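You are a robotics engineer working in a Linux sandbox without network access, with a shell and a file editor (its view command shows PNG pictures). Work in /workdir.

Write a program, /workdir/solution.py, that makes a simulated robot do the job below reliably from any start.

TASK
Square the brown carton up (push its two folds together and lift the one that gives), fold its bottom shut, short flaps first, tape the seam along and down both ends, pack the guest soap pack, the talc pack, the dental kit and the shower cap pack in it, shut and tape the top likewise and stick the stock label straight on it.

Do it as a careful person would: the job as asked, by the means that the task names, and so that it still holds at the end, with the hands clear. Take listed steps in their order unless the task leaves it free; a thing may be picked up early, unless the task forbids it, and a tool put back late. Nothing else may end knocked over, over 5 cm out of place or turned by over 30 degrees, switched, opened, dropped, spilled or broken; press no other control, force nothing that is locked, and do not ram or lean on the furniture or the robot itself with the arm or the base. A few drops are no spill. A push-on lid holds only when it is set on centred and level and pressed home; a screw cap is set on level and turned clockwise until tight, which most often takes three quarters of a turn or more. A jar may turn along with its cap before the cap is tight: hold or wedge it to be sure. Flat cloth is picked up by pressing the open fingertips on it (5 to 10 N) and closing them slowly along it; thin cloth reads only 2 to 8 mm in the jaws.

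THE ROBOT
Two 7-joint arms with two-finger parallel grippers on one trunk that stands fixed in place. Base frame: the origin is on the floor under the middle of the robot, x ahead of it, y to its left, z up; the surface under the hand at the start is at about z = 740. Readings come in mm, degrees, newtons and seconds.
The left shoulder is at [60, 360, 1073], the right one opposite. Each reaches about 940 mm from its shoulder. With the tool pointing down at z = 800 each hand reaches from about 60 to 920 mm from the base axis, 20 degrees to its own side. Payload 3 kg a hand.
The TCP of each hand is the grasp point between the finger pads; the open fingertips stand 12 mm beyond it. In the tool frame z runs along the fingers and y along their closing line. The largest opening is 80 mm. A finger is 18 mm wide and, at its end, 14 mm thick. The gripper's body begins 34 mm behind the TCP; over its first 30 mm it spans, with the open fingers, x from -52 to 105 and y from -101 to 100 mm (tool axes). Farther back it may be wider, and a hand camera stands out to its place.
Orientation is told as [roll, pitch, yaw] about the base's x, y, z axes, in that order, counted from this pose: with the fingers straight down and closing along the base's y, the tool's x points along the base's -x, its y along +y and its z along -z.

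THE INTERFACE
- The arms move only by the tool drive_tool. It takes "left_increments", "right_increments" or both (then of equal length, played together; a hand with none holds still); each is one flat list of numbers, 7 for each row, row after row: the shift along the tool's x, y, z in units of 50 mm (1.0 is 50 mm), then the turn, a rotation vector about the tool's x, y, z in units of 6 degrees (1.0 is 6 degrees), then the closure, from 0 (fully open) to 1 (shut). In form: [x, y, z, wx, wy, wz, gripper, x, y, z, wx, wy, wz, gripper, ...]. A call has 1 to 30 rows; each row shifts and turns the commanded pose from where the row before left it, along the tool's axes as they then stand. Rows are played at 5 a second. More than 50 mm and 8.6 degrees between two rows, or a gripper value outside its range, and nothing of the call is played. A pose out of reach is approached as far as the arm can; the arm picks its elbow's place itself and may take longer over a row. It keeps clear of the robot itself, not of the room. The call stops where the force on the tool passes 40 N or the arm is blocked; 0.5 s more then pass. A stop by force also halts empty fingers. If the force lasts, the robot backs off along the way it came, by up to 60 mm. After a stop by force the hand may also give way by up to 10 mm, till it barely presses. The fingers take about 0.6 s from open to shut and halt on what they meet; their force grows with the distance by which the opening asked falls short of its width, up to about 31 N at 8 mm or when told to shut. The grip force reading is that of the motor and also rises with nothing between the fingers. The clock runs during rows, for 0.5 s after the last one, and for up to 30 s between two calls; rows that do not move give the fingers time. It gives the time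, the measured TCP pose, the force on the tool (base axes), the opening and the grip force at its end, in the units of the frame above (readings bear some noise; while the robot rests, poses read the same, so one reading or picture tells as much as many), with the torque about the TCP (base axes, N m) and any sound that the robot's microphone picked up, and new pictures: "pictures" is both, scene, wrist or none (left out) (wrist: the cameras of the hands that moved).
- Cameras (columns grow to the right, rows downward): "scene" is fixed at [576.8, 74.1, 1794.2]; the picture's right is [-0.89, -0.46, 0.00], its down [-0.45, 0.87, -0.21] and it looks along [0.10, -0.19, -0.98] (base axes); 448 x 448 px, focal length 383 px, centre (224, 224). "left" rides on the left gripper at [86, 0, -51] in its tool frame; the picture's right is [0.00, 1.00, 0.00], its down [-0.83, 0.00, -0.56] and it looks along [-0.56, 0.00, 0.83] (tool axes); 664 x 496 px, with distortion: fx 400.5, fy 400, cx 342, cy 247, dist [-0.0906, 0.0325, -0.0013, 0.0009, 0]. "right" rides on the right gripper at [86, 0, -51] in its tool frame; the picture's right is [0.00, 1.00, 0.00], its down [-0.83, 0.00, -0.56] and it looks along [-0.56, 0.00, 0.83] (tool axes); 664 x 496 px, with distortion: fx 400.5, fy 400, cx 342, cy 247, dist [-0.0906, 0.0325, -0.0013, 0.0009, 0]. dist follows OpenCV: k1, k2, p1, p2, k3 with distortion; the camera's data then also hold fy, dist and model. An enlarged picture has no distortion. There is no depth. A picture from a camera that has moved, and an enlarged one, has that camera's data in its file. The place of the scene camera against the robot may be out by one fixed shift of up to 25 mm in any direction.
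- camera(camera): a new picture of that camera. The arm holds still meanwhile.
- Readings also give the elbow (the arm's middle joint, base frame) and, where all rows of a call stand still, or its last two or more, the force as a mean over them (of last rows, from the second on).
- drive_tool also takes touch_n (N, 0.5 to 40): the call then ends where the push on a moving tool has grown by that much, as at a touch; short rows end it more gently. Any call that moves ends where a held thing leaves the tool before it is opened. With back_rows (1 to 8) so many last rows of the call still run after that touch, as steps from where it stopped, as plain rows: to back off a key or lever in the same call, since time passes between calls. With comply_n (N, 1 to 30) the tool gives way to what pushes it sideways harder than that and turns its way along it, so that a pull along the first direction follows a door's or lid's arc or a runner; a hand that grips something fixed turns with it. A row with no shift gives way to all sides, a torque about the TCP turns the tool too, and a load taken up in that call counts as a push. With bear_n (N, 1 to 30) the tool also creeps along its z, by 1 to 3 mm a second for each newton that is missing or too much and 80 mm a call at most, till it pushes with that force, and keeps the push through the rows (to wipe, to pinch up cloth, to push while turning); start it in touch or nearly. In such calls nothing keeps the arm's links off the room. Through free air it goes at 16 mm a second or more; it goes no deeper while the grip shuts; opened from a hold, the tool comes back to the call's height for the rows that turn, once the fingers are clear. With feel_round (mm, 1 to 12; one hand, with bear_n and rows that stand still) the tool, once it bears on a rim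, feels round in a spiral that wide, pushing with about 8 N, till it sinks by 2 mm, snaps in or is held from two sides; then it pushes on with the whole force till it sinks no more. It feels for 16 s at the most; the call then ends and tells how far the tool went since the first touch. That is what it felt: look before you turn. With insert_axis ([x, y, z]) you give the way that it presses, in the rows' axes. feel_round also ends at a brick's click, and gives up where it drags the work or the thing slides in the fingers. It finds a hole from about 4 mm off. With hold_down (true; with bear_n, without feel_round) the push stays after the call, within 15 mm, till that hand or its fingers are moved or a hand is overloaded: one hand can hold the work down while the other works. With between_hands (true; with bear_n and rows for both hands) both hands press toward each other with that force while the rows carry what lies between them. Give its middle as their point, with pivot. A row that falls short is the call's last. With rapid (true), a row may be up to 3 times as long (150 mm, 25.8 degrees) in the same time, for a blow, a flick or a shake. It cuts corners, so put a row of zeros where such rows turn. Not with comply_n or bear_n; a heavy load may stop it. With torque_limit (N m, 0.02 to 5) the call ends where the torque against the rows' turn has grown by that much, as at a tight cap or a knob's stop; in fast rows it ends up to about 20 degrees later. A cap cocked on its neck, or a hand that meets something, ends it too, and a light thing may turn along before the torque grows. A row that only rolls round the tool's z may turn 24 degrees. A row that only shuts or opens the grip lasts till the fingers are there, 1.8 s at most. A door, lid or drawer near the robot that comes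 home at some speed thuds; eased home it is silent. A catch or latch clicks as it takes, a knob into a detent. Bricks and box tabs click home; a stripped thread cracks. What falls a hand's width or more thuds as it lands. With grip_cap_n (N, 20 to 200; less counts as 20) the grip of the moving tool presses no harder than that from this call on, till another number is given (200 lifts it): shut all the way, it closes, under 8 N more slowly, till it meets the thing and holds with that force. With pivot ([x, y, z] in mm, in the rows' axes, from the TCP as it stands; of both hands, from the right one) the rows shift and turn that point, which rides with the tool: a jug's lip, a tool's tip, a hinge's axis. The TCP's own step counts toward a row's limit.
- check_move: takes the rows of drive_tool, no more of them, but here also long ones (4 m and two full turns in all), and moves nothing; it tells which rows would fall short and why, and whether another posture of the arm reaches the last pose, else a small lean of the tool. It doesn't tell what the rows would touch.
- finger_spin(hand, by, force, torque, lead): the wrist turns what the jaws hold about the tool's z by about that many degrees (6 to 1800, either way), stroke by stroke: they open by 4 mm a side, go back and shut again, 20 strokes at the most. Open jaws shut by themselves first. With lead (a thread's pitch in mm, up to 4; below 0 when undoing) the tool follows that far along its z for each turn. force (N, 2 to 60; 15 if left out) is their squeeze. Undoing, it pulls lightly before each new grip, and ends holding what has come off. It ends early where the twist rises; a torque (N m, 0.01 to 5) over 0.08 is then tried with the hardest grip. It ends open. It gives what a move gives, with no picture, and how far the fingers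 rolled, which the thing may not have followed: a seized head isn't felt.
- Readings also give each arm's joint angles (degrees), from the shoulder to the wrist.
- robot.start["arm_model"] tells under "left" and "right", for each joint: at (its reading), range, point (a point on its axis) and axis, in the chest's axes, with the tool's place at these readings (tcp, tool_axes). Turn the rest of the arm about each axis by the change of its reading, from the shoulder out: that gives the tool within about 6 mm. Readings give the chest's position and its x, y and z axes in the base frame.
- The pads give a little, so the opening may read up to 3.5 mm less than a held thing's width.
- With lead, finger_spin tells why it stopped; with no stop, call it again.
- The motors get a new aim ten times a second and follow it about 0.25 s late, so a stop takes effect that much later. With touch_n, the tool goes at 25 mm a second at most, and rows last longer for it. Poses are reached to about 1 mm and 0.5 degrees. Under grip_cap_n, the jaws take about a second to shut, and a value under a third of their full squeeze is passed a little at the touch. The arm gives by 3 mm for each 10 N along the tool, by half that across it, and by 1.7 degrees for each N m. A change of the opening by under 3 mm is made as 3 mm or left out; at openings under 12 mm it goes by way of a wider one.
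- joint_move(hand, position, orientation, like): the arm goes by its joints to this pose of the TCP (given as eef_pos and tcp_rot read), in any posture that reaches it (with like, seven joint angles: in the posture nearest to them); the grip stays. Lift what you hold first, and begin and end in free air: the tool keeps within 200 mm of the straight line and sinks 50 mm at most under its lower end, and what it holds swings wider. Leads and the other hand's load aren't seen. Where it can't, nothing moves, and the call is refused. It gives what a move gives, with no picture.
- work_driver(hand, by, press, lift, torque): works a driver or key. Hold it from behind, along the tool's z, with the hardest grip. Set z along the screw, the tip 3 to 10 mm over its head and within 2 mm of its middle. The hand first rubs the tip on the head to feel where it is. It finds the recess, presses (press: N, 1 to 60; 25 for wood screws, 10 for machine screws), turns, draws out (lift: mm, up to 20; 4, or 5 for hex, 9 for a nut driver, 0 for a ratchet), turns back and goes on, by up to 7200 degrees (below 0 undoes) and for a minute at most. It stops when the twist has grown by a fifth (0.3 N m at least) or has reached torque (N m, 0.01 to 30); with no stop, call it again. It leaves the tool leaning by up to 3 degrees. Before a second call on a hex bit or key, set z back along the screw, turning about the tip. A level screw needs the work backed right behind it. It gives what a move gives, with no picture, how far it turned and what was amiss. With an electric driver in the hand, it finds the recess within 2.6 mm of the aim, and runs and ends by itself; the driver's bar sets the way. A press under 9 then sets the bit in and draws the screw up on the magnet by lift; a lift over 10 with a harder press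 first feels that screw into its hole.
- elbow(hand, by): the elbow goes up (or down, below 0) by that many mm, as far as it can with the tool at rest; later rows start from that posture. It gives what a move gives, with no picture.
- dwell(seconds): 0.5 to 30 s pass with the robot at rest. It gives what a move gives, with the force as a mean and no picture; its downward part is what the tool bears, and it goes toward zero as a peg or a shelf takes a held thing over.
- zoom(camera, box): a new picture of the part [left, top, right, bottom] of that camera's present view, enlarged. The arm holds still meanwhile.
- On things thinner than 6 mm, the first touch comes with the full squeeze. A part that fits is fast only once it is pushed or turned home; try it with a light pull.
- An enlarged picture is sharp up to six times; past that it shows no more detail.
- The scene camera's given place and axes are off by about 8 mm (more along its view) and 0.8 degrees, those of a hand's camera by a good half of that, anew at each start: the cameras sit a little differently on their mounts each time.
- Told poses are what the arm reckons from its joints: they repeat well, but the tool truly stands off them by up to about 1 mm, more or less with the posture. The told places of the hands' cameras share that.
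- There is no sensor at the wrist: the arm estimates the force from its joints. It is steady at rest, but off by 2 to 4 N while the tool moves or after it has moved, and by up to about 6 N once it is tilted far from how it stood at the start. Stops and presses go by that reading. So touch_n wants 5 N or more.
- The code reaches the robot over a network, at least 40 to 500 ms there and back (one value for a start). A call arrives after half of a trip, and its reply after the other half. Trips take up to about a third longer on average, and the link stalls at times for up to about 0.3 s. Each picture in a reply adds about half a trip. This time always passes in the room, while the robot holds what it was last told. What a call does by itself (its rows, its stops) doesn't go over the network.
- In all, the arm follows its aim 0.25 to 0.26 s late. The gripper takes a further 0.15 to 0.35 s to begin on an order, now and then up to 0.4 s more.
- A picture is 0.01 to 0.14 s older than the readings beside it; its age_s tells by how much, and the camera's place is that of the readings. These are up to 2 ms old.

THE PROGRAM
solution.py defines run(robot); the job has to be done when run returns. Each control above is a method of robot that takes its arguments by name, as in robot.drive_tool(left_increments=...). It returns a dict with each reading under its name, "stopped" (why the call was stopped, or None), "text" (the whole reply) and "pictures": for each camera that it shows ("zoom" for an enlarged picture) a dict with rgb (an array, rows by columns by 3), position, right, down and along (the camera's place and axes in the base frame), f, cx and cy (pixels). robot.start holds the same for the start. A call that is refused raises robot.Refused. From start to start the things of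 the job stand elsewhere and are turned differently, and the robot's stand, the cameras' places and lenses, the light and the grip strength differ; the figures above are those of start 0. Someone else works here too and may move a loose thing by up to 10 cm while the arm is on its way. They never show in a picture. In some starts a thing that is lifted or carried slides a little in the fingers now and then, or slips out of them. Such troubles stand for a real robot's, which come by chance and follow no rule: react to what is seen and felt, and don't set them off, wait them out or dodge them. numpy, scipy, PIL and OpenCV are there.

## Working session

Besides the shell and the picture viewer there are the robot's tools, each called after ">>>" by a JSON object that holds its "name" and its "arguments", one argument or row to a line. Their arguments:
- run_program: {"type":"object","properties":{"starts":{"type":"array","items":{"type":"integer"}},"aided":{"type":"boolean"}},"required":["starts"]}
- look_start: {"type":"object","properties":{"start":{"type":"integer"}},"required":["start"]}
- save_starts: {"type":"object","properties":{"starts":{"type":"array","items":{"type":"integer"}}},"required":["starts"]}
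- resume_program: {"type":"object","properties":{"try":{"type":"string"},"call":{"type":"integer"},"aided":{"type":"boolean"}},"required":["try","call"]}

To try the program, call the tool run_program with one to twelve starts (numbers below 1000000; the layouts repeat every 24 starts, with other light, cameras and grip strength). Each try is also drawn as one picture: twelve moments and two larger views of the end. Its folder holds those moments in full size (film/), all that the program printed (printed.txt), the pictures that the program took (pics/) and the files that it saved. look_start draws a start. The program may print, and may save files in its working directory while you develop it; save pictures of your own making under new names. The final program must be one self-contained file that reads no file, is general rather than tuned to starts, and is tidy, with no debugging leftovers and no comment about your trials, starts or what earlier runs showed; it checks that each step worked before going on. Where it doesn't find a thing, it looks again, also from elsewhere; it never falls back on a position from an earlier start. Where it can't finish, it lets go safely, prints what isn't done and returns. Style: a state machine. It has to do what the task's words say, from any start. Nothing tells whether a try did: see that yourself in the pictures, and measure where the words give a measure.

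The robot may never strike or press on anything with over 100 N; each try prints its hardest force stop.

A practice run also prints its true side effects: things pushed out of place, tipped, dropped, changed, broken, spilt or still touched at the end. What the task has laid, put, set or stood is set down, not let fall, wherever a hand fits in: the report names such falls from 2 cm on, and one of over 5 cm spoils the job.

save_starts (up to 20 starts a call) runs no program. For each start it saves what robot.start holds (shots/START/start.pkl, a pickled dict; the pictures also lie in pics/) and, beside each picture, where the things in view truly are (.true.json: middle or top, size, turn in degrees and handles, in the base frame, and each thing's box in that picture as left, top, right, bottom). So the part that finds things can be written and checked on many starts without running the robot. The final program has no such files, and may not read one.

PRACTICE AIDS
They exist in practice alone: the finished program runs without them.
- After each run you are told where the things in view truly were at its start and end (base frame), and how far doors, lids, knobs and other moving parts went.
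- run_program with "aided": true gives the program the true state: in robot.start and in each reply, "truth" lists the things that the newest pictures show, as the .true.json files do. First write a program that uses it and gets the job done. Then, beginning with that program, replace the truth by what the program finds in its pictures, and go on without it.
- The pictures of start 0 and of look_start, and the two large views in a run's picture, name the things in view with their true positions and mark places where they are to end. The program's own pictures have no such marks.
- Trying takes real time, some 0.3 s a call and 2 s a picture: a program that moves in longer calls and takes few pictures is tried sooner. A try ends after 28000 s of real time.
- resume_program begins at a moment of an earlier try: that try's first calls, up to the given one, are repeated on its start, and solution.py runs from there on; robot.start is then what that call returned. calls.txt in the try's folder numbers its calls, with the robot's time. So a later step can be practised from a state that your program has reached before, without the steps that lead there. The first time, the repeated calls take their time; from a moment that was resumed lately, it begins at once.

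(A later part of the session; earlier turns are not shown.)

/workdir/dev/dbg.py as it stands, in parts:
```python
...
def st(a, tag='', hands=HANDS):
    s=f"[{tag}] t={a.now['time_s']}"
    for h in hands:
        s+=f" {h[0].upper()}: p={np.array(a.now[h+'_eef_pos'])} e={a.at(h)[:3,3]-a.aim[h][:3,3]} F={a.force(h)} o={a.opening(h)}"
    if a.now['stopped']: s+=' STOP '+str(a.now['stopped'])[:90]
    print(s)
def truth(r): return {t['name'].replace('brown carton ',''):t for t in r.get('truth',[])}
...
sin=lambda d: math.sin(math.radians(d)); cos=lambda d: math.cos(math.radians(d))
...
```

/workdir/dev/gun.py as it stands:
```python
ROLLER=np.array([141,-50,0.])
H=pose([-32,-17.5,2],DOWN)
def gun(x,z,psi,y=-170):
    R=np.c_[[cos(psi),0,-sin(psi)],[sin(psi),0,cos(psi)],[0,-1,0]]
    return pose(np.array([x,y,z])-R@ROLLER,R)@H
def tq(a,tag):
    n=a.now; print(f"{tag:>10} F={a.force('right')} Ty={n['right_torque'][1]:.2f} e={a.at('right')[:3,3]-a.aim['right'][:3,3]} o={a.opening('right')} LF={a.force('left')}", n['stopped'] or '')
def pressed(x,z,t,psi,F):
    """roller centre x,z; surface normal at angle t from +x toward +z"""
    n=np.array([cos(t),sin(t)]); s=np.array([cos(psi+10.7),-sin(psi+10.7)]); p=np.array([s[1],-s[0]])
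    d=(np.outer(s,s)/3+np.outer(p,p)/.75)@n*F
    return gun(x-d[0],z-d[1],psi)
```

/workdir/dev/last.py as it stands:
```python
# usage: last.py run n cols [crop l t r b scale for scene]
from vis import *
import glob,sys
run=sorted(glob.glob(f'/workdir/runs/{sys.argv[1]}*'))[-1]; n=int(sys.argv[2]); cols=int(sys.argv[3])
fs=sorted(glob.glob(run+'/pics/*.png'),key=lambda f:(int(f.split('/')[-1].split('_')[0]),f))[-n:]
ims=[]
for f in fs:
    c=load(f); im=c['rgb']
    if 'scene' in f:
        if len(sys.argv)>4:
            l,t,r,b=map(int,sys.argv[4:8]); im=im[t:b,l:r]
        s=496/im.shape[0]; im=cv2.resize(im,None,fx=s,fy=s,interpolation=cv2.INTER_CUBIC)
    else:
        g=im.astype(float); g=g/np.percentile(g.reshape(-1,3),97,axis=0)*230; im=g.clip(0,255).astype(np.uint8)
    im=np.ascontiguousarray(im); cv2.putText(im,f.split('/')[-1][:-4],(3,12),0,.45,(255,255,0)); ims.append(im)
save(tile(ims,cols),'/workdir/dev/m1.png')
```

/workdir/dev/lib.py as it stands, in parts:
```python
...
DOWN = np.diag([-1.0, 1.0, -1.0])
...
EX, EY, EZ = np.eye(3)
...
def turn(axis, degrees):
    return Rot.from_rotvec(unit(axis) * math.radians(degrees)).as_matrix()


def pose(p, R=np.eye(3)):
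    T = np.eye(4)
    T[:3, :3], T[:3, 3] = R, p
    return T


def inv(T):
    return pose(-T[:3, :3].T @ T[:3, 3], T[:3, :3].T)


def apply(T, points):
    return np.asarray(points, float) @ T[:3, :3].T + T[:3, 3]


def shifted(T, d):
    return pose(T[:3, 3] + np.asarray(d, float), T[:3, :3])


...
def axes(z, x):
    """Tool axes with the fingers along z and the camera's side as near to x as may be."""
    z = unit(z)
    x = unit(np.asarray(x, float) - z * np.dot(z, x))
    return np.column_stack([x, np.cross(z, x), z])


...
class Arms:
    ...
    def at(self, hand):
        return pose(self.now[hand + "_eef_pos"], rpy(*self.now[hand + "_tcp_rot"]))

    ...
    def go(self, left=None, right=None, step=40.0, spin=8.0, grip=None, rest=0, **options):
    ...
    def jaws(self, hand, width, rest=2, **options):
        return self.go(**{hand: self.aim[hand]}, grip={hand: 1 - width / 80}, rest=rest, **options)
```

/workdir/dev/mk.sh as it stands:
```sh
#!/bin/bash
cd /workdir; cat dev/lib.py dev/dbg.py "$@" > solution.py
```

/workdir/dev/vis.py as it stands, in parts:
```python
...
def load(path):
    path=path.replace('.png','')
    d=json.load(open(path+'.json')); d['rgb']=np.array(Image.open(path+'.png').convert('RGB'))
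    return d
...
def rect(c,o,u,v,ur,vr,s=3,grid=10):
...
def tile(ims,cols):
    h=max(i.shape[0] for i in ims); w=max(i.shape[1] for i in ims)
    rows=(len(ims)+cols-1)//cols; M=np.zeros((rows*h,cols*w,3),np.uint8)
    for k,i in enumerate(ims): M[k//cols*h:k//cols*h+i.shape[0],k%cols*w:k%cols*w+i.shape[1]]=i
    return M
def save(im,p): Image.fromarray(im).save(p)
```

View /workdir/dev/m1.png

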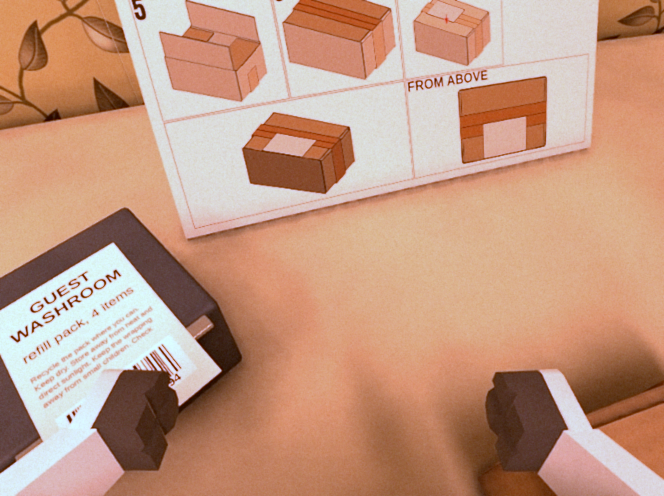

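```bash
cd /workdir; cat > dev/e30.py <<'E'
def lab(r):
    for t in r.get('truth',[]):
        if 'stock' in t['name']: print('     ',t['name'],t['centre'],t['size'],t['yaw'],t['tilt'],t['foot_top_z'])
def run(robot):
    a=Arms(robot)
    a.go(left=pose([620,200,1020],DOWN))
    a.go(right=pose([600,-450,1020],DOWN))
    F=pose([818,93,815],turn(EZ,29))
    P=42
    R=axes([cos(P),0,-sin(P)],EY)
    a.go(left=F@pose([-120,0,70],R),grip={'left':.55})
    a.go(left=F@pose([-80,0,4],R),step=20)
    a.go(left=F@pose([-52,0,4],R),step=8,rest=2); st(a,'at',['left'])
    a.go(left=F@pose([-44,0,14],R),step=3,rest=2,grip={'left':.8},pictures='wrist'); st(a,'half',['left']); lab(a.now)
    a.go(left=F@pose([-40,0,19],R),step=3,rest=2); st(a,'up',['left'])
    a.jaws('left',0,pictures='wrist'); st(a,'shut',['left']); lab(a.now)
    for x,z in ((-36,30),(-28,45),(-15,65),(0,85),(0,110),(-30,140)):
        a.go(left=F@pose([x,0,z],R),step=6,rest=2,pictures='wrist'); st(a,f'{x} {z}',['left']); lab(a.now)
E
dev/mk.sh dev/e30.py
```

```text
(no output)
```

>>> {"name": "resume_program", "arguments": {
  "try": "038_start6",
  "call": 277,
  "aided": true
}}

```text
start 6: the program ran to its end; ended at 789 s after 14 calls; force stops 0; side effects: gc label is still touched; picture: runs/041_start6/film.png
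truly, at the start (base frame, mm): brown carton middle [594.0, -94.0, 742.0], turned -78.0 degrees; guest soap pack middle [638.0, 109.0, 756.0], turned 29.0 degrees; brown carton inside top [551.0, -104.0, 818.0], turned -78.0 degrees; talc pack middle [518.0, 127.0, 757.0], turned -121.0 degrees; dental kit middle [556.0, 240.0, 754.0], turned -16.0 degrees; shower cap pack middle [693.0, 293.0, 754.0], turned 89.0 degrees; stock label middle [818.0, 93.0, 815.0], turned -61.0 degrees; brown carton back bottom flap middle [538.0, -259.0, 751.0], turned to 0.0 degrees (shut 90.0, open 0.0); brown carton back wall middle [625.0, -241.0, 751.0], turned to 178.0 degrees (shut 90.0, open 0.0); brown carton front bottom flap middle [508.0, -113.0, 742.0], turned to 0.0 degrees (shut 90.0, open 0.0); brown carton left bottom flap middle [504.0, -78.0, 748.0], turned to 0.0 degrees (shut 90.0, open 0.0); brown carton left wall middle [587.0, -60.0, 748.0], turned to 2.0 degrees (shut 90.0, open 0.0); brown carton back top flap middle [712.0, -223.0, 751.0], turned to 0.0 degrees (shut 90.0, open 0.0); brown carton front top flap middle [681.0, -76.0, 742.0], turned to 0.0 degrees (shut 90.0, open 0.0); brown carton left top flap middle [670.0, -43.0, 748.0], turned to 0.0 degrees (shut 90.0, open 0.0); blue tape gun middle [701.0, -497.0, 769.0], turned 4.0 degrees
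truly, at the end (base frame, mm): brown carton middle [602.0, -87.0, 792.0], turned -1.0 degrees; stock label middle [817.0, 93.0, 918.0], turned -61.0 degrees; label feeder middle [840.0, 106.0, 777.0], turned -61.0 degrees; blue tape gun middle [722.0, -503.0, 769.0], turned 5.0 degrees; brown carton right top flap middle [675.0, -166.0, 839.0], turned to 90.0 degrees (shut 90.0, open 0.0); brown carton front top flap middle [601.0, -125.0, 843.0], turned to 90.3 degrees (shut 90.0, open 0.0); brown carton back top flap middle [601.0, -203.0, 843.0], turned to 90.2 degrees (shut 90.0, open 0.0); brown carton right wall middle [713.0, -167.0, 792.0], turned to 89.3 degrees (shut 90.0, open 0.0); brown carton back wall middle [600.0, -241.0, 792.0], turned to 90.7 degrees (shut 90.0, open 0.0); brown carton left top flap middle [527.0, -162.0, 839.0], turned to 90.0 degrees (shut 90.0, open 0.0); leaflet middle [1046.0, -147.0, 873.0], turned -88.0 degrees; brown carton back bottom flap middle [601.0, -203.0, 742.0], turned to 90.0 degrees (shut 90.0, open 0.0)
truly, parts that move: brown carton back bottom flap turns from 90 (shut) to 0 (open) degrees: 0 at the start, 0 to 90 on the way, 90 at the end; brown carton back wall turns from 90 (shut) to 0 (open) degrees: 178 at the start, 90.7 to 178 on the way, 90.7 at the end; brown carton front bottom flap turns from 90 (shut) to 0 (open) degrees: 0 at the start, 0 to 90 on the way, 90 at the end; brown carton left bottom flap turns from 90 (shut) to 0 (open) degrees: 0 at the start, 0 to 0 on the way, 0 at the end; brown carton left wall turns from 90 (shut) to 0 (open) degrees: 2 at the start, 2 to 89.3 on the way, 89.3 at the end; brown carton back top flap turns from 90 (shut) to 0 (open) degrees: 0 at the start,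 0 to 90.2 on the way, 90.2 at the end; brown carton front top flap turns from 90 (shut) to 0 (open) degrees: 0 at the start, 0 to 90.3 on the way, 90.3 at the end; brown carton left top flap turns from 90 (shut) to 0 (open) degrees: 0 at the start, 0 to 90 on the way, 90 at the end
[at] t=770.5 L: p=[772.2  68.  819.1] e=[-0.3  0.2  0.1] F=[-2.3  0.5  0.9] o=35.8
[half] t=772.6 L: p=[776.7  69.5 830.1] e=[-2.8 -2.2  1.1] F=[-10.7  -1.5   1.5] o=16.5
      stock label [818.0, 93.0, 821.0] [76.0, 114.0, 0.0] -61.0 0 [815.0, 827.0]
[up] t=774.4 L: p=[783.3  74.3 834.3] e=[0.3 0.7 0.3] F=[-3.4  0.2  1.3] o=15.8
[shut] t=776.1 L: p=[783.   74.3 834.2] e=[-0.   0.7  0.2] F=[-3.3  0.7  1.3] o=0.5
      stock label [822.0, 95.0, 828.0] [76.0, 114.0, 0.0] -61.0 0 [815.0, 841.0]
[-36 30] t=777.7 L: p=[787.   75.9 845. ] e=[0.5 0.4 0. ] F=[-2.1  0.2  1. ] o=0.5
      stock label [825.0, 97.0, 833.0] [76.0, 114.0, 0.0] -61.0 16 [815.0, 852.0]
[-28 45] t=779.5 L: p=[794.   80.  860.4] e=[0.5 0.6 0.4] F=[-2.4  0.4  0.6] o=0.5
      stock label [830.0, 100.0, 841.0] [76.0, 114.0, 0.0] -61.0 27 [815.0, 867.0]
[-15 65] t=781.5 L: p=[805.4  86.1 880.2] e=[0.5 0.4 0.2] F=[-2.5  0.4  1.4] o=0.5
      stock label [837.0, 103.0, 851.0] [76.0, 114.0, 0.0] -61.0 40 [815.0, 887.0]
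[0 85] t=783.7 L: p=[818.6  94.2 900.2] e=[0.6 1.2 0.2] F=[-2.4  0.9  1.2] o=0.5
      stock label [843.0, 107.0, 864.0] [76.0, 114.0, 0.0] -61.0 53 [820.0, 907.0]
[0 110] t=785.9 L: p=[818.3  94.1 925.2] e=[0.3 1.1 0.2] F=[-2.6  0.8 -0.5] o=0.5
      stock label [843.0, 108.0, 889.0] [76.0, 114.0, 0.0] -61.0 52 [845.0, 932.0]
[-30 140] t=788.7 L: p=[792.4  79.7 954.9] e=[ 0.6  1.2 -0.1] F=[-1.3  0.3  0.6] o=0.5
      stock label [817.0, 93.0, 918.0] [76.0, 114.0, 0.0] -61.0 53 [875.0, 962.0]
```

```bash
cd /workdir/dev; python3 last.py 041 8 4 && python3 -c "
from PIL import Image
i=Image.open('m1.png'); i.resize((i.width*6//10,i.height*6//10)).save('m1.png')"
```

```text
(no output)
```

View /workdir/dev/m1.png

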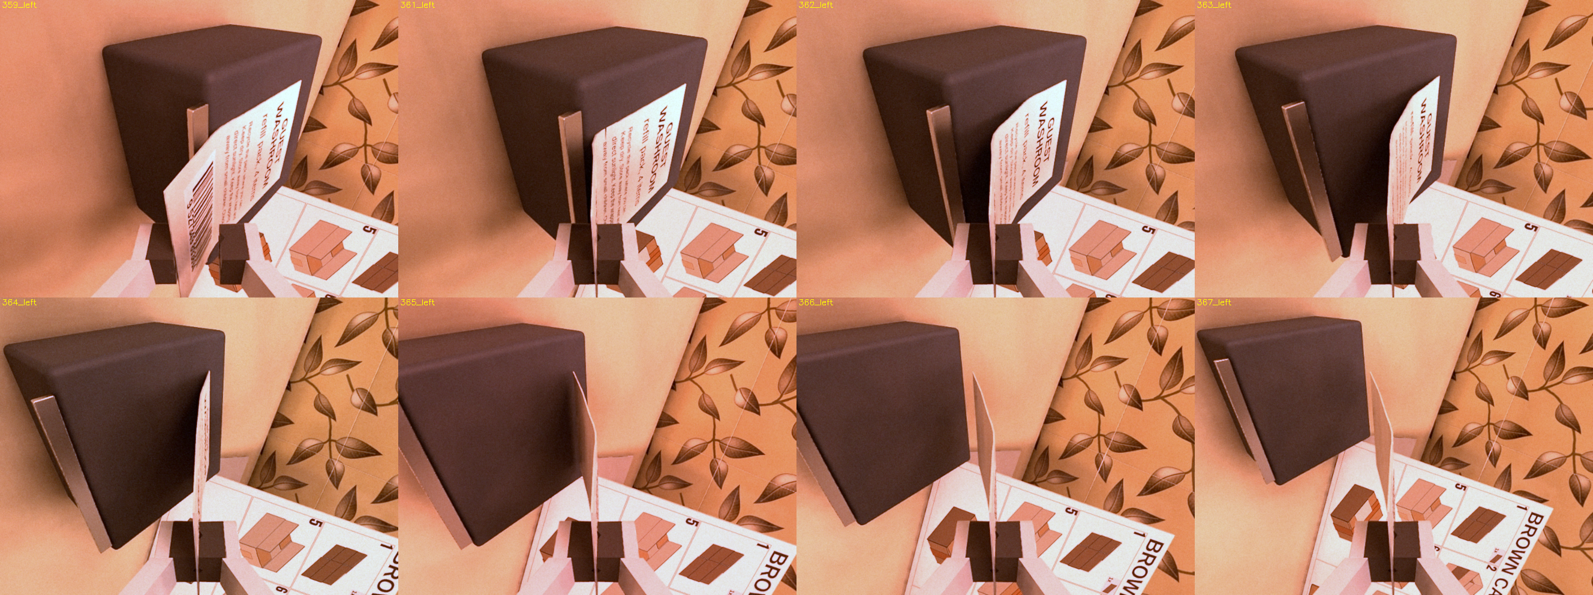

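```bash
cd /workdir; tail -3 runs/041_start6/calls.txt; cat > dev/e31.py <<'E'
def lab(r):
    for t in r.get('truth',[]):
        if 'stock' in t['name']: print('     ',t['name'],t['centre'],t['size'],t['yaw'],t['tilt'],t['foot_top_z'])
def run(robot):
    a=Arms(robot); a.grip['left']=1
    F=pose([601,-164,846.5],turn(EZ,-1))@pose([0,37,0])
    P=42
    R=axes([cos(P),0,-sin(P)],EY)
    a.go(left=F@pose([-5,0,130],R)); print(a.now['left_joint angles'])
    for x,z in ((-5,82),(-12,70),(-22,55),(-31,38),(-38,23)):
        a.go(left=F@pose([x,0,z],R),step=5,rest=2,pictures='wrist'); st(a,f'{x} {z}',['left']); lab(a.now)
    print(a.now['left_joint angles'])
    a.go(left=F@pose([-35,0,26.5],R),grip={'left':1-9/80},rest=3,pictures='wrist'); st(a,'open',['left']); lab(a.now)
    a.go(left=F@pose([-50,0,26.5],R),step=3,rest=2,pictures='wrist'); st(a,'back',['left']); lab(a.now)
    a.go(left=F@pose([-85,0,30],R),step=5,rest=2,pictures='wrist'); st(a,'back',['left']); lab(a.now)
E
dev/mk.sh dev/e31.py
```

```text
289 783.7 s drive_tool
290 785.9 s drive_tool
291 788.7 s drive_tool
```

>>> {"name": "resume_program", "arguments": {
  "try": "041_start6",
  "call": 291,
  "aided": true
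}}

```text
start 6: the program ran to its end; ended at 809 s after 9 calls; force stops 0; side effects: none; picture: runs/042_start6/film.png
truly, at the start (base frame, mm): brown carton middle [594.0, -94.0, 742.0], turned -78.0 degrees; guest soap pack middle [638.0, 109.0, 756.0], turned 29.0 degrees; brown carton inside top [551.0, -104.0, 818.0], turned -78.0 degrees; talc pack middle [518.0, 127.0, 757.0], turned -121.0 degrees; dental kit middle [556.0, 240.0, 754.0], turned -16.0 degrees; shower cap pack middle [693.0, 293.0, 754.0], turned 89.0 degrees; stock label middle [818.0, 93.0, 815.0], turned -61.0 degrees; brown carton back bottom flap middle [538.0, -259.0, 751.0], turned to 0.0 degrees (shut 90.0, open 0.0); brown carton back wall middle [625.0, -241.0, 751.0], turned to 178.0 degrees (shut 90.0, open 0.0); brown carton front bottom flap middle [508.0, -113.0, 742.0], turned to 0.0 degrees (shut 90.0, open 0.0); brown carton left bottom flap middle [504.0, -78.0, 748.0], turned to 0.0 degrees (shut 90.0, open 0.0); brown carton left wall middle [587.0, -60.0, 748.0], turned to 2.0 degrees (shut 90.0, open 0.0); brown carton back top flap middle [712.0, -223.0, 751.0], turned to 0.0 degrees (shut 90.0, open 0.0); brown carton front top flap middle [681.0, -76.0, 742.0], turned to 0.0 degrees (shut 90.0, open 0.0); brown carton left top flap middle [670.0, -43.0, 748.0], turned to 0.0 degrees (shut 90.0, open 0.0); blue tape gun middle [701.0, -497.0, 769.0], turned 4.0 degrees
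truly, at the end (base frame, mm): brown carton middle [601.0, -87.0, 792.0], turned -1.0 degrees; stock label middle [603.0, -128.0, 845.0], turned -91.0 degrees; brown carton left top flap middle [526.0, -161.0, 839.0], turned to 90.0 degrees (shut 90.0, open 0.0); brown carton front top flap middle [600.0, -125.0, 843.0], turned to 90.3 degrees (shut 90.0, open 0.0); brown carton left wall middle [488.0, -161.0, 792.0], turned to 89.3 degrees (shut 90.0, open 0.0); brown carton back top flap middle [600.0, -202.0, 843.0], turned to 90.1 degrees (shut 90.0, open 0.0); brown carton back wall middle [599.0, -240.0, 792.0], turned to 90.7 degrees (shut 90.0, open 0.0); brown carton right top flap middle [674.0, -165.0, 839.0], turned to 90.0 degrees (shut 90.0, open 0.0); brown carton back bottom flap middle [600.0, -202.0, 742.0], turned to 90.0 degrees (shut 90.0, open 0.0); brown carton right wall middle [712.0, -166.0, 792.0], turned to 89.3 degrees (shut 90.0, open 0.0); blue tape gun middle [722.0, -503.0, 769.0], turned 5.0 degrees; label feeder middle [840.0, 106.0, 777.0], turned -61.0 degrees
truly, parts that move: brown carton back bottom flap turns from 90 (shut) to 0 (open) degrees: 0 at the start, 0 to 90 on the way, 90 at the end; brown carton back wall turns from 90 (shut) to 0 (open) degrees: 178 at the start, 90.7 to 178 on the way, 90.7 at the end; brown carton front bottom flap turns from 90 (shut) to 0 (open) degrees: 0 at the start, 0 to 90 on the way, 90 at the end; brown carton left bottom flap turns from 90 (shut) to 0 (open) degrees: 0 at the start, 0 to 0 on the way, 0 at the end; brown carton left wall turns from 90 (shut) to 0 (open) degrees: 2 at the start, 2 to 89.3 on the way, 89.3 at the end; brown carton back top flap turns from 90 (shut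) to 0 (open) degrees: 0 at the start, 0 to 90.2 on the way, 90.1 at the end; brown carton front top flap turns from 90 (shut) to 0 (open) degrees: 0 at the start, 0 to 90.3 on the way, 90.3 at the end; brown carton left top flap turns from 90 (shut) to 0 (open) degrees: 0 at the start, 0 to 90 on the way, 90 at the end
[13.4, 32.9, 38.4, 102.7, -88.5, 46.7, 15.4]
[-5 82] t=794.2 L: p=[ 596.6 -127.5  929.6] e=[-0.  -0.6  1.1] F=[-1.9 -1.1  2.9] o=0.5
      stock label [624.0, -128.0, 893.0] [76.0, 114.0, 0.0] -91.0 53 [849.0, 937.0]
[-12 70] t=796.0 L: p=[ 589.2 -127.5  917.9] e=[-0.4 -0.7  1.4] F=[-0.6  0.1  2.3] o=0.5
      stock label [622.0, -129.0, 885.0] [76.0, 114.0, 0.0] -91.0 46 [845.0, 925.0]
[-22 55] t=798.1 L: p=[ 579.3 -126.9  902.4] e=[-0.3 -0.3  0.9] F=[0.1 0.6 2.3] o=0.5
      stock label [618.0, -128.0, 877.0] [76.0, 114.0, 0.0] -91.0 35 [845.0, 910.0]
[-31 38] t=800.1 L: p=[ 570.2 -126.6  885.2] e=[-0.5 -0.1  0.7] F=[-1.4  0.1  1.3] o=0.5
      stock label [612.0, -128.0, 868.0] [76.0, 114.0, 0.0] -91.0 24 [845.0, 892.0]
[-38 23] t=802.1 L: p=[ 564.1 -126.9  871.7] e=[ 0.4 -0.6  2.2] F=[ 1.  -1.1  5.5] o=0.5
      stock label [608.0, -128.0, 862.0] [76.0, 114.0, 0.0] -91.0 10 [845.0, 879.0]
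[17.9, 40.6, 34.7, 105.2, -99.9, 47.6, 29.0]
[open] t=803.7 L: p=[ 565.7 -126.7  873.8] e=[-1.  -0.3  0.8] F=[-3.  -0.5  1.9] o=8.8
      stock label [607.0, -128.0, 861.0] [76.0, 114.0, 0.0] -91.0 17 [845.0, 877.0]
[back] t=805.9 L: p=[ 551.9 -127.   874. ] e=[ 0.2 -0.9  1. ] F=[-0.2 -0.4  1.9] o=8.8
      stock label [605.0, -128.0, 857.0] [76.0, 114.0, 0.0] -91.0 13 [845.0, 869.0]
[back] t=808.7 L: p=[ 517.1 -126.8  877.1] e=[ 0.4 -1.3  0.6] F=[-0.3 -0.1  1.8] o=8.8
      stock label [603.0, -128.0, 845.0] [76.0, 114.0, 0.0] -91.0 0 [845.0, 845.0]
```

```bash
cd /workdir/dev; python3 last.py 042 8 4 && python3 -c "
from PIL import Image
i=Image.open('m1.png'); i.resize((i.width*6//10,i.height*6//10)).save('m1.png')"
```

```text
(no output)
```

View /workdir/dev/m1.png

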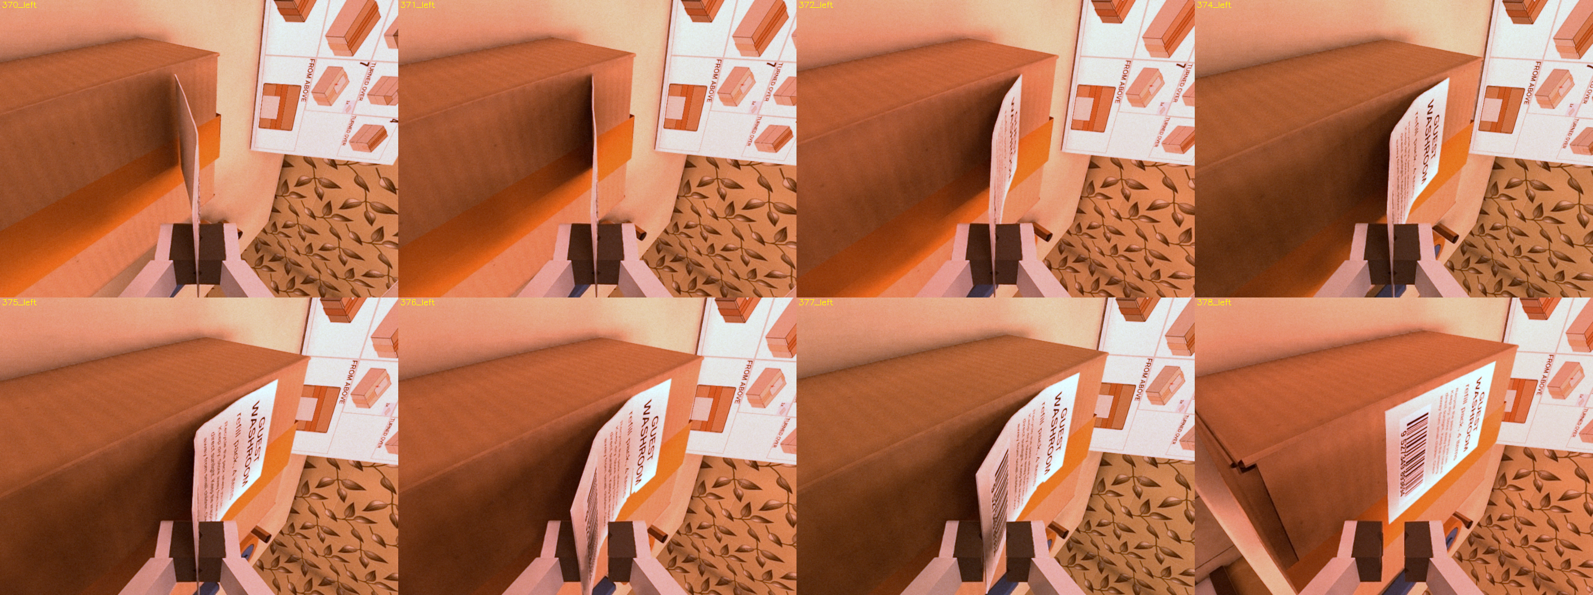

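```bash
cd /workdir; ls -d --time-style=full-iso -l runs/* | awk '{print $7,$9}' | cut -c1-8,19- | tr '\n' ' '; echo; sed -n '/grasp/,$p' runs/038_start6/printed.txt | cut -c1-200; for r in 028 029 030; do echo == $r; cut -c1-170 runs/${r}_start6/printed.txt | head -40; done
```

```text
16:07:34 runs/003_start0 16:10:25 runs/004_start0 16:14:15 runs/005_start0 16:17:32 runs/006_start0 16:19:50 runs/007_start8 16:22:05 runs/008_start3 16:25:26 runs/009_start3 16:27:56 runs/010_start3 16:29:54 runs/011_start3 16:32:07 runs/012_start4 16:38:53 runs/013_start6 16:46:51 runs/014_start6 16:51:03 runs/015_start6 16:54:03 runs/016_start6 16:55:17 runs/017_start6 16:57:54 runs/018_start6 17:01:49 runs/019_start6 17:03:58 runs/020_start6 17:06:24 runs/021_start6 17:10:57 runs/022_start6 17:14:13 runs/023_start6 17:19:05 runs/024_start6 17:23:51 runs/025_start6 17:28:23 runs/026_start6 17:30:59 runs/027_start6 17:34:12 runs/028_start6 17:41:56 runs/029_start6 17:48:25 runs/030_start6 17:52:47 runs/031_start6 18:05:00 runs/032_start6 18:09:15 runs/033_start6 18:14:32 runs/034_start6 18:18:40 runs/035_start6 18:20:35 runs/036_start6 18:31:46 runs/037_start6 18:40:09 runs/038_start6 18:47:41 runs/039_start6 18:51:59 runs/040_start6 18:55:31 runs/041_start6 18:59:04 runs/042_start6 
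[grasp] t=686.2 L: p=[ 512.6 -170.9  861. ] e=[ 0.7 -0.9  4.5] F=[-0.2 -0.6 10.4] o=39.5 R: p=[ 682.7 -523.4  771.1] e=[ 0.1 -0.2  0.1] F=[-1.9  0.3  3.2] o=22.0
      near F=[-1.3  0.1 -4.5] Ty=0.11 e=[ 1.6  0.6 -3.7] o=22.0 LF=[-0.3 -0.4  9.6] 
     TEXT heard: rip
        on F=[ 3.3  1.2 -5.1] Ty=-0.52 e=[ 3.   1.1 -3. ] o=22.0 LF=[-0.5 -0.4  9.7] 
     TEXT heard: snap, rip
      wall F=[ 2.2  0.6 -4.9] Ty=-0.41 e=[ 2.8  0.3 -3.1] o=22.0 LF=[-0.8 -0.4  9.7] 
     TEXT heard: rip, rip
     round F=[ 3.5  0.1 -2.6] Ty=-0.57 e=[ 2.2  1.7 -2.6] o=22.2 LF=[-1.6 -0.1  9.8] 
     TEXT heard: rip
       top F=[0.7 0.4 5.5] Ty=-0.27 e=[1.5 1.9 0.2] o=26.0 LF=[-0.6 -1.3  6.6] 
     TEXT heard: rip
   left on F=[-1.1  0.4  5.3] Ty=-0.22 e=[1.2 1.9 0.7] o=25.8 LF=[-3.2  0.7 11.2] 
     TEXT heard: rip, rip
   top -19 F=[-0.9  1.   1.8] Ty=-0.13 e=[ 1.2  1.2 -1.9] o=23.5 LF=[-3.2  0.6 11.2] 
     TEXT heard: rip, rip
   top -69 F=[-0.3 -0.  -0.1] Ty=-0.21 e=[ 1.3  1.  -1.8] o=22.8 LF=[-3.1  0.6 11.3] 
     TEXT heard: rip
  top -106 F=[-1.5  0.9  1.3] Ty=-0.42 e=[ 1.3  0.7 -1.8] o=22.8 LF=[-2.9  0.4 11.1] 
       rim F=[-2.6 -0.4  7.5] Ty=-1.16 e=[ 1.   0.7 -0.7] o=25.8 LF=[-2.7  0.3 11. ] 
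     z -21 F=[-4.2 -0.3  5.8] Ty=-1.11 e=[ 0.4  0.8 -1.5] o=25.8 LF=[-2.6  0.2 11. ] 
     TEXT heard: rip
     z -41 F=[-1.9  0.7  8.2] Ty=-1.60 e=[ 0.8  0.6 -0. ] o=28.2 LF=[-2.6  0.5 10.9] 
     z -59 F=[-2.1 -1.5 10.6] Ty=-1.97 e=[1.3 0.3 0.2] o=31.0 LF=[-2.4  0.3 10.8] 
    psi 42 F=[-4.1 -0.6  9.4] Ty=-1.85 e=[0.5 0.7 0.8] o=32.8 LF=[-2.2  0.2 10.8] 
    psi 46 F=[-3.5 -0.5 11. ] Ty=-2.00 e=[1.  0.4 1.4] o=33.5 LF=[-2.   0.2 10.6] 
    psi 50 F=[-3.8 -0.7 11.6] Ty=-2.17 e=[0.4 0.7 1.2] o=34.5 LF=[-1.9 -0.1 10.6] 
    psi 54 F=[-9.8 -2.5 17.6] Ty=-2.58 e=[-0.6  0.9  2.7] o=35.2 LF=[ 0.5 -0.3 10.3] 
      away F=[ 0.6 -0.1 11.3] Ty=-2.20 e=[2.3 0.4 1.7] o=36.0 LF=[-0.3 -0.  11.1] 
[-46.9, 6.4, 43.7, 160.6, 86.0, 87.0, -24.6]
     TEXT heard: snap
[down] t=755.8 L: p=[623.3  93.4 953.9] e=[ 0.3 -0.4 -0.4] F=[-0.6 -2.  -0.4] o=79.8 R: p=[ 683.7 -523.6  771.3] e=[ 1.1 -0.4  0.3] F=[-1.6  1.3  0.6] o=22.0
      btf=90.2 bw=90.7 fbf=90 ftf=90.3 ltf=90 lw=89.3 rtf=90 rw=89.3  [602.0, -87.0, 792.0] -1.0 90
     things: [('blue tape gun', [722.0, -503.0, 769.0], [307.0, 125.0, 58.0])]
== 028
    psi 90 F=[-1.3 -0.  -4.8] Ty=0.20 e=[ 0.8  0.6 -1.3] o=22.0 LF=[-1.8 -0.6 15.2] 
     x 724 F=[ 0.6 -0.5 -5.7] Ty=-0.14 e=[ 1.5  0.7 -1.2] o=22.0 LF=[-1.8 -0.7 15.2] 
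     x 722 F=[ 0.6 -0.5 -6.4] Ty=-0.17 e=[ 1.5  0.1 -0.5] o=22.0 LF=[-1.9 -0.7 15.3] 
     x 720 F=[ 1.5  0.3 -6. ] Ty=-0.38 e=[2.4 0.  0.6] o=22.0 LF=[-2.3 -0.5 15.4] 
     TEXT heard: rip
     x 718 F=[ 2.2 -0.5 -6.3] Ty=-0.57 e=[ 1.8 -0.3  0.4] o=22.0 LF=[-3.4 -0.1 15.5] 
== 029
     TEXT heard: rip
      wall F=[ 2.4  0.2 -6.1] Ty=-0.52 e=[1.7 0.3 0.6] o=22.0 LF=[-4.  -0.  15.6] 
     TEXT heard: rip
  round 30 F=[ 2.3 -1.  -3.2] Ty=-0.35 e=[1.9 0.5 1.7] o=22.0 LF=[-3.3 -0.7 15.3] 
  round 60 F=[ 1.7 -0.2 -2.6] Ty=-0.26 e=[1.6 0.1 1.6] o=22.0 LF=[-3.  -0.8 15.3] 
  round 90 F=[1.3 0.1 1.9] Ty=-0.06 e=[1.4 0.5 2.6] o=22.0 LF=[-2.8 -0.9 15.2] 
     TEXT heard: rip, rip
       top F=[0.8 0.3 3.3] Ty=0.14 e=[1.  1.4 3.1] o=22.0 LF=[-2.6 -1.1 15.1] 
   left on F=[-1.3 -0.6  3.1] Ty=0.05 e=[0.1 0.9 2.9] o=22.0 LF=[-4.3 -1.1 29. ] 
     TEXT heard: rip, rip
   top 580 F=[-0.1  0.9  2.6] Ty=-0.02 e=[0.1 1.4 2.4] o=22.0 LF=[-4.2 -1.1 29. ] 
     TEXT heard: rip
   top 530 F=[-0.5 -0.1 -0.1] Ty=-0.30 e=[0.4 1.5 2.1] o=22.0 LF=[-4.2 -1.1 29. ] 
     TEXT heard: rip
   top 493 F=[-1.6 -0.5 -0. ] Ty=-0.39 e=[0.3 1.7 2.1] o=22.0 LF=[-4.  -1.1 29. ] 
 round 120 F=[-2.9 -0.9  0.9] Ty=-0.19 e=[-0.1  1.8  2.5] o=22.0 LF=[-3.5 -1.2 29. ] 
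 round 150 F=[-2.8 -0.3 -0.1] Ty=-0.09 e=[-0.1  1.9  2.4] o=22.0 LF=[-3.5 -1.2 29.1] 
 round 180 F=[-6.8  0.2  3.2] Ty=-0.50 e=[-0.9  2.3  3.1] o=22.0 LF=[-3.2 -1.1 28.8] 
     z 900 F=[-12.3   0.7   5.9] Ty=-0.74 e=[-2.7  2.5  3.2] o=23.5 LF=[-2.4 -1.3 28.4] 
     z 880 F=[-17.2  -0.5   7.9] Ty=-1.34 e=[-3.5  2.2  3.9] o=25.5 LF=[ 1.  -0.9 26.9] 
     z 862 F=[-20.1  -2.6  10.5] Ty=-2.10 e=[-3.8  1.7  4.7] o=27.2 LF=[ 4.1  0.2 26.1] 
    psi 20 F=[-3.4 -0.9  4.4] Ty=-1.53 e=[1.8 1.5 4.6] o=29.2 LF=[ 3.8 -0.6 26.7] 
    psi 30 F=[-2.  -0.3  6.3] Ty=-1.59 e=[1.2 2.4 4.5] o=30.0 LF=[ 3.9 -0.8 26.6] 
    psi 36 F=[-4.  -0.7  7.2] Ty=-1.73 e=[1.1 1.9 5. ] o=30.5 LF=[ 3.9 -0.8 26.6] 
    psi 42 F=[-3.6 -1.4  8.2] Ty=-2.00 e=[1.8 1.8 5.3] o=31.2 LF=[ 3.8 -0.7 26.6] 
    psi 48 F=[-3.9 -0.3 10.4] Ty=-1.86 e=[1.8 1.5 6. ] o=32.5 LF=[ 3.8 -0.6 26.5] 
    psi 54 F=[-4.9 -0.8 12.8] Ty=-2.26 e=[2.1 1.3 6.8] o=33.8 LF=[ 3.9 -0.2 26.4] 
      away F=[ 0.5 -0.7  7.7] Ty=-1.65 e=[3.  1.7 5.5] o=34.0 LF=[ 3.6 -1.1 26.7] 
     TEXT heard: snap
      away F=[-0.6  0.2 -4.7] Ty=0.37 e=[3.6 1.6 1.7] o=22.0 LF=[ 3.3 -1.6 26.7] 
     TEXT left hand out of reach, approached as far as the arm can: row 10 (row 10: the arm is stretched; short by 30.0 mm and 5.0 degrees)
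     SHORT left 32 6 [9.6, 72.6, 19.6, 29.8, 50.6, 92.4, 77.8]
      bbf=90.6 bw=90.2 fbf=91 ftf=1.4 lbf=100.3 ltf=0 lw=89.8 rbf=99.8  [599.0, -80.0, 866.0] -178.0 90
== 030
   480 925 F=[-4.4 -0.1 -0.7] Ty=0.22 e=[-1.2  2.2  1.4] o=22.0 LF=[-3.5 -1.3 25.2] 
   471 915 F=[-0.8 -0.5 -4.2] Ty=0.42 e=[0.9 2.2 1.7] o=22.0 LF=[-3.9 -1.  25.5] 
   470 902 F=[-1.1  0.  -3.8] Ty=0.26 e=[0.5 1.6 1.9] o=22.0 LF=[-3.8 -1.1 25.5] 
     TEXT heard: rip
     z 900 F=[-8.6 -0.4 -3.9] Ty=0.79 e=[-1.9  2.3  1.2] o=22.0 LF=[-1.3 -2.  24.3] 
     TEXT heard: rip
     z 880 F=[-8.4  0.4 -3.2] Ty=0.78 e=[-1.6  2.   1.5] o=22.0 LF=[-1.4 -1.7 24.3] 
     TEXT heard: rip
     z 862 F=[-5.7  0.1 -4.2] Ty=0.69 e=[-1.7  1.9  1.1] o=22.0 LF=[-1.6 -1.6 24.4] 
    psi 30 F=[-5.7  0.1 -5.5] Ty=0.75 e=[-1.1  2.2  1.4] o=22.0 LF=[-1.5 -1.5 24.4] 
    psi 36 F=[-6.7  0.2 -4.5] Ty=0.81 e=[-1.2  2.4  1.5] o=22.0 LF=[-1.4 -1.5 24.4] 
    psi 42 F=[-6.5 -0.3 -5.1] Ty=0.75 e=[-1.1  1.7  1.6] o=22.0 LF=[-1.3 -1.6 24.4] 
     TEXT heard: snap
    psi 48 F=[-6.7  0.2 -5.5] Ty=0.81 e=[-1.1  1.9  1.3] o=22.0 LF=[-1.2 -1.7 24.4] 
    psi 54 F=[-7.2  0.6 -4.5] Ty=0.70 e=[-0.9  1.8  2. ] o=22.2 LF=[-1.  -1.9 24.3] 
    psi 60 F=[-11.5   0.5   2. ] Ty=0.79 e=[-2.3  2.5  3.3] o=22.5 LF=[-0.5 -1.9 23.9] 
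      away F=[-0.6 -0.2 -5.1] Ty=0.24 e=[0.4 2.2 1.4] o=22.0 LF=[-1.3 -1.4 24.5] 
      away F=[-1.7 -0.1 -5.8] Ty=0.29 e=[0.6 1.6 1.6] o=22.0 LF=[-1.2 -1.4 24.5] 
      away F=[-1.2  0.  -5. ] Ty=0.38 e=[0.3 1.5 1.5] o=22.0 LF=[-1.3 -1.4 24.5] 
     TEXT left hand out of reach, approached as far as the arm can: row 17 (row 17: joint 2, 5 at its end (1 is at the shoulder); short by 13.0 mm and 8.0 degrees)
     SHORT left 73 46 [-56.5, 98.6, 80.0, 146.6, -163.4, 41.4, -70.2]
      bbf=90.5 bw=91.6 fbf=90.7 ftf=1.4 lbf=100.3 rbf=99.6 rtf=-0 rw=88.4  [600.0, -83.0, 866.0] -179.0 90
```

```bash
cd /workdir/dev; ls ../runs/030_start6/pics | tail -8; ls ../runs/032_start6/pics | tail -8; python3 - <<'E'
from vis import *
a=load('/workdir/runs/039_start6/pics/354_right'); b=load('/workdir/runs/039_start6/pics/356_right')
i1=rect(a,[487,-162,740],[0,-1,0],[0,0,1],(-90,90),(-10,120),s=3)
i2=rect(b,[715,-166,740],[0,1,0],[0,0,1],(-90,90),(-10,120),s=3)
i3=rect(a,[601,-164,845],[0,-1,0],[1,0,0],(-90,90),(-130,0),s=3)
i4=rect(b,[601,-164,845],[0,-1,0],[1,0,0],(-90,90),(0,130),s=3)
save(tile([i1,i2,i3,i4],2),'m1.png')
E
```

```text
179_left.json
179_left.png
179_scene.json
179_scene.png
222_scene.json
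222_scene.png
224_scene.json
224_scene.png
226_right.json
226_right.png
226_scene.json
226_scene.png
```

View /workdir/dev/m1.png

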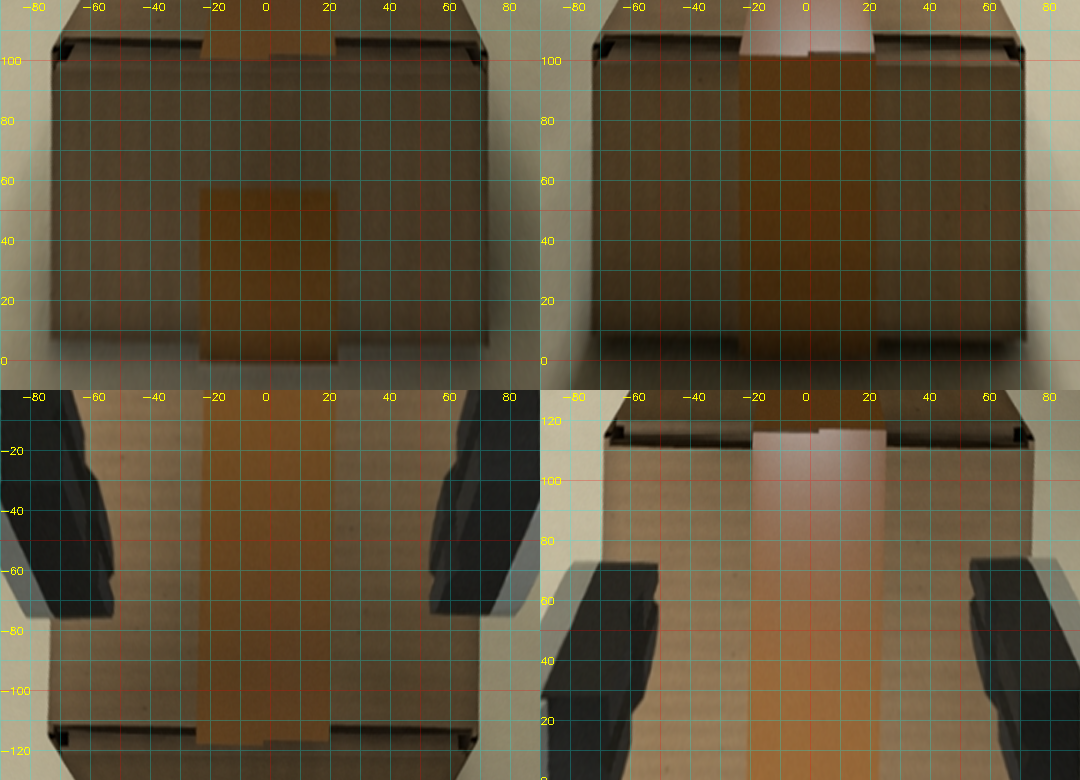

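```bash
cd /workdir; cat > dev/e32.py <<'E'
def inhand(a):
    t=truth(a.now).get('blue tape gun')
    if t: print('         gun in hand',apply(inv(a.at('right')),t['centre']),t['yaw'],t['tilt'])
def run(robot):
    a=Arms(robot); a.grip['left']=.5
    G=pose([713,-503,769],turn(EZ,5)); cx,cy,Z=601.5,-164,845
    off=np.zeros(3)
    g=lambda x,z,p: shifted(gun(cx+x,Z+z,p,cy),off)
    a.go(right=shifted(G@H,[0,0,200]),grip={'right':.3},pictures='wrist')
    a.go(right=G@H,step=25,rest=2)
    a.jaws('right',0,pictures='both'); st(a,'grasp'); inhand(a)
    a.go(right=shifted(G@H,[0,0,280]),step=25,pictures='both'); inhand(a)
    a.go(right=[shifted(g(190,110,90),[0,-160,0]),g(170,40,90),g(141,-48,90)],step=30,rest=3,pictures='both'); tq(a,'near'); inhand(a)
    off=a.aim['right'][:3,3]-a.at('right')[:3,3]; print('tilt err',np.degrees(Rot.from_matrix(a.at('right')[:3,:3]@a.aim['right'][:3,:3].T).as_rotvec()))
    for x in (130,127,124,121,118,115,112):
        r=a.go(right=g(x,-48,90),step=3,rest=2); tq(a,f'x {x}')
        if 'rip' in r['text']: break
    x-=3; a.go(right=g(x,-48,90),step=3,rest=2); tq(a,f'x {x}')
    for z in (-42,-36,-30,-24):
        a.go(right=g(x,z,90),step=3,rest=2); tq(a,f'z {z}')
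    for x in (127,131,135,139,143,147,151,156,162,170):
        r=a.go(right=g(x,z,90),step=3,rest=2); tq(a,f'x {x}')
        if 'snap' in r['text']: break
    a.go(right=g(x,z,90),pictures='both'); inhand(a)
E
dev/mk.sh dev/gun.py dev/e32.py
```

```text
(no output)
```

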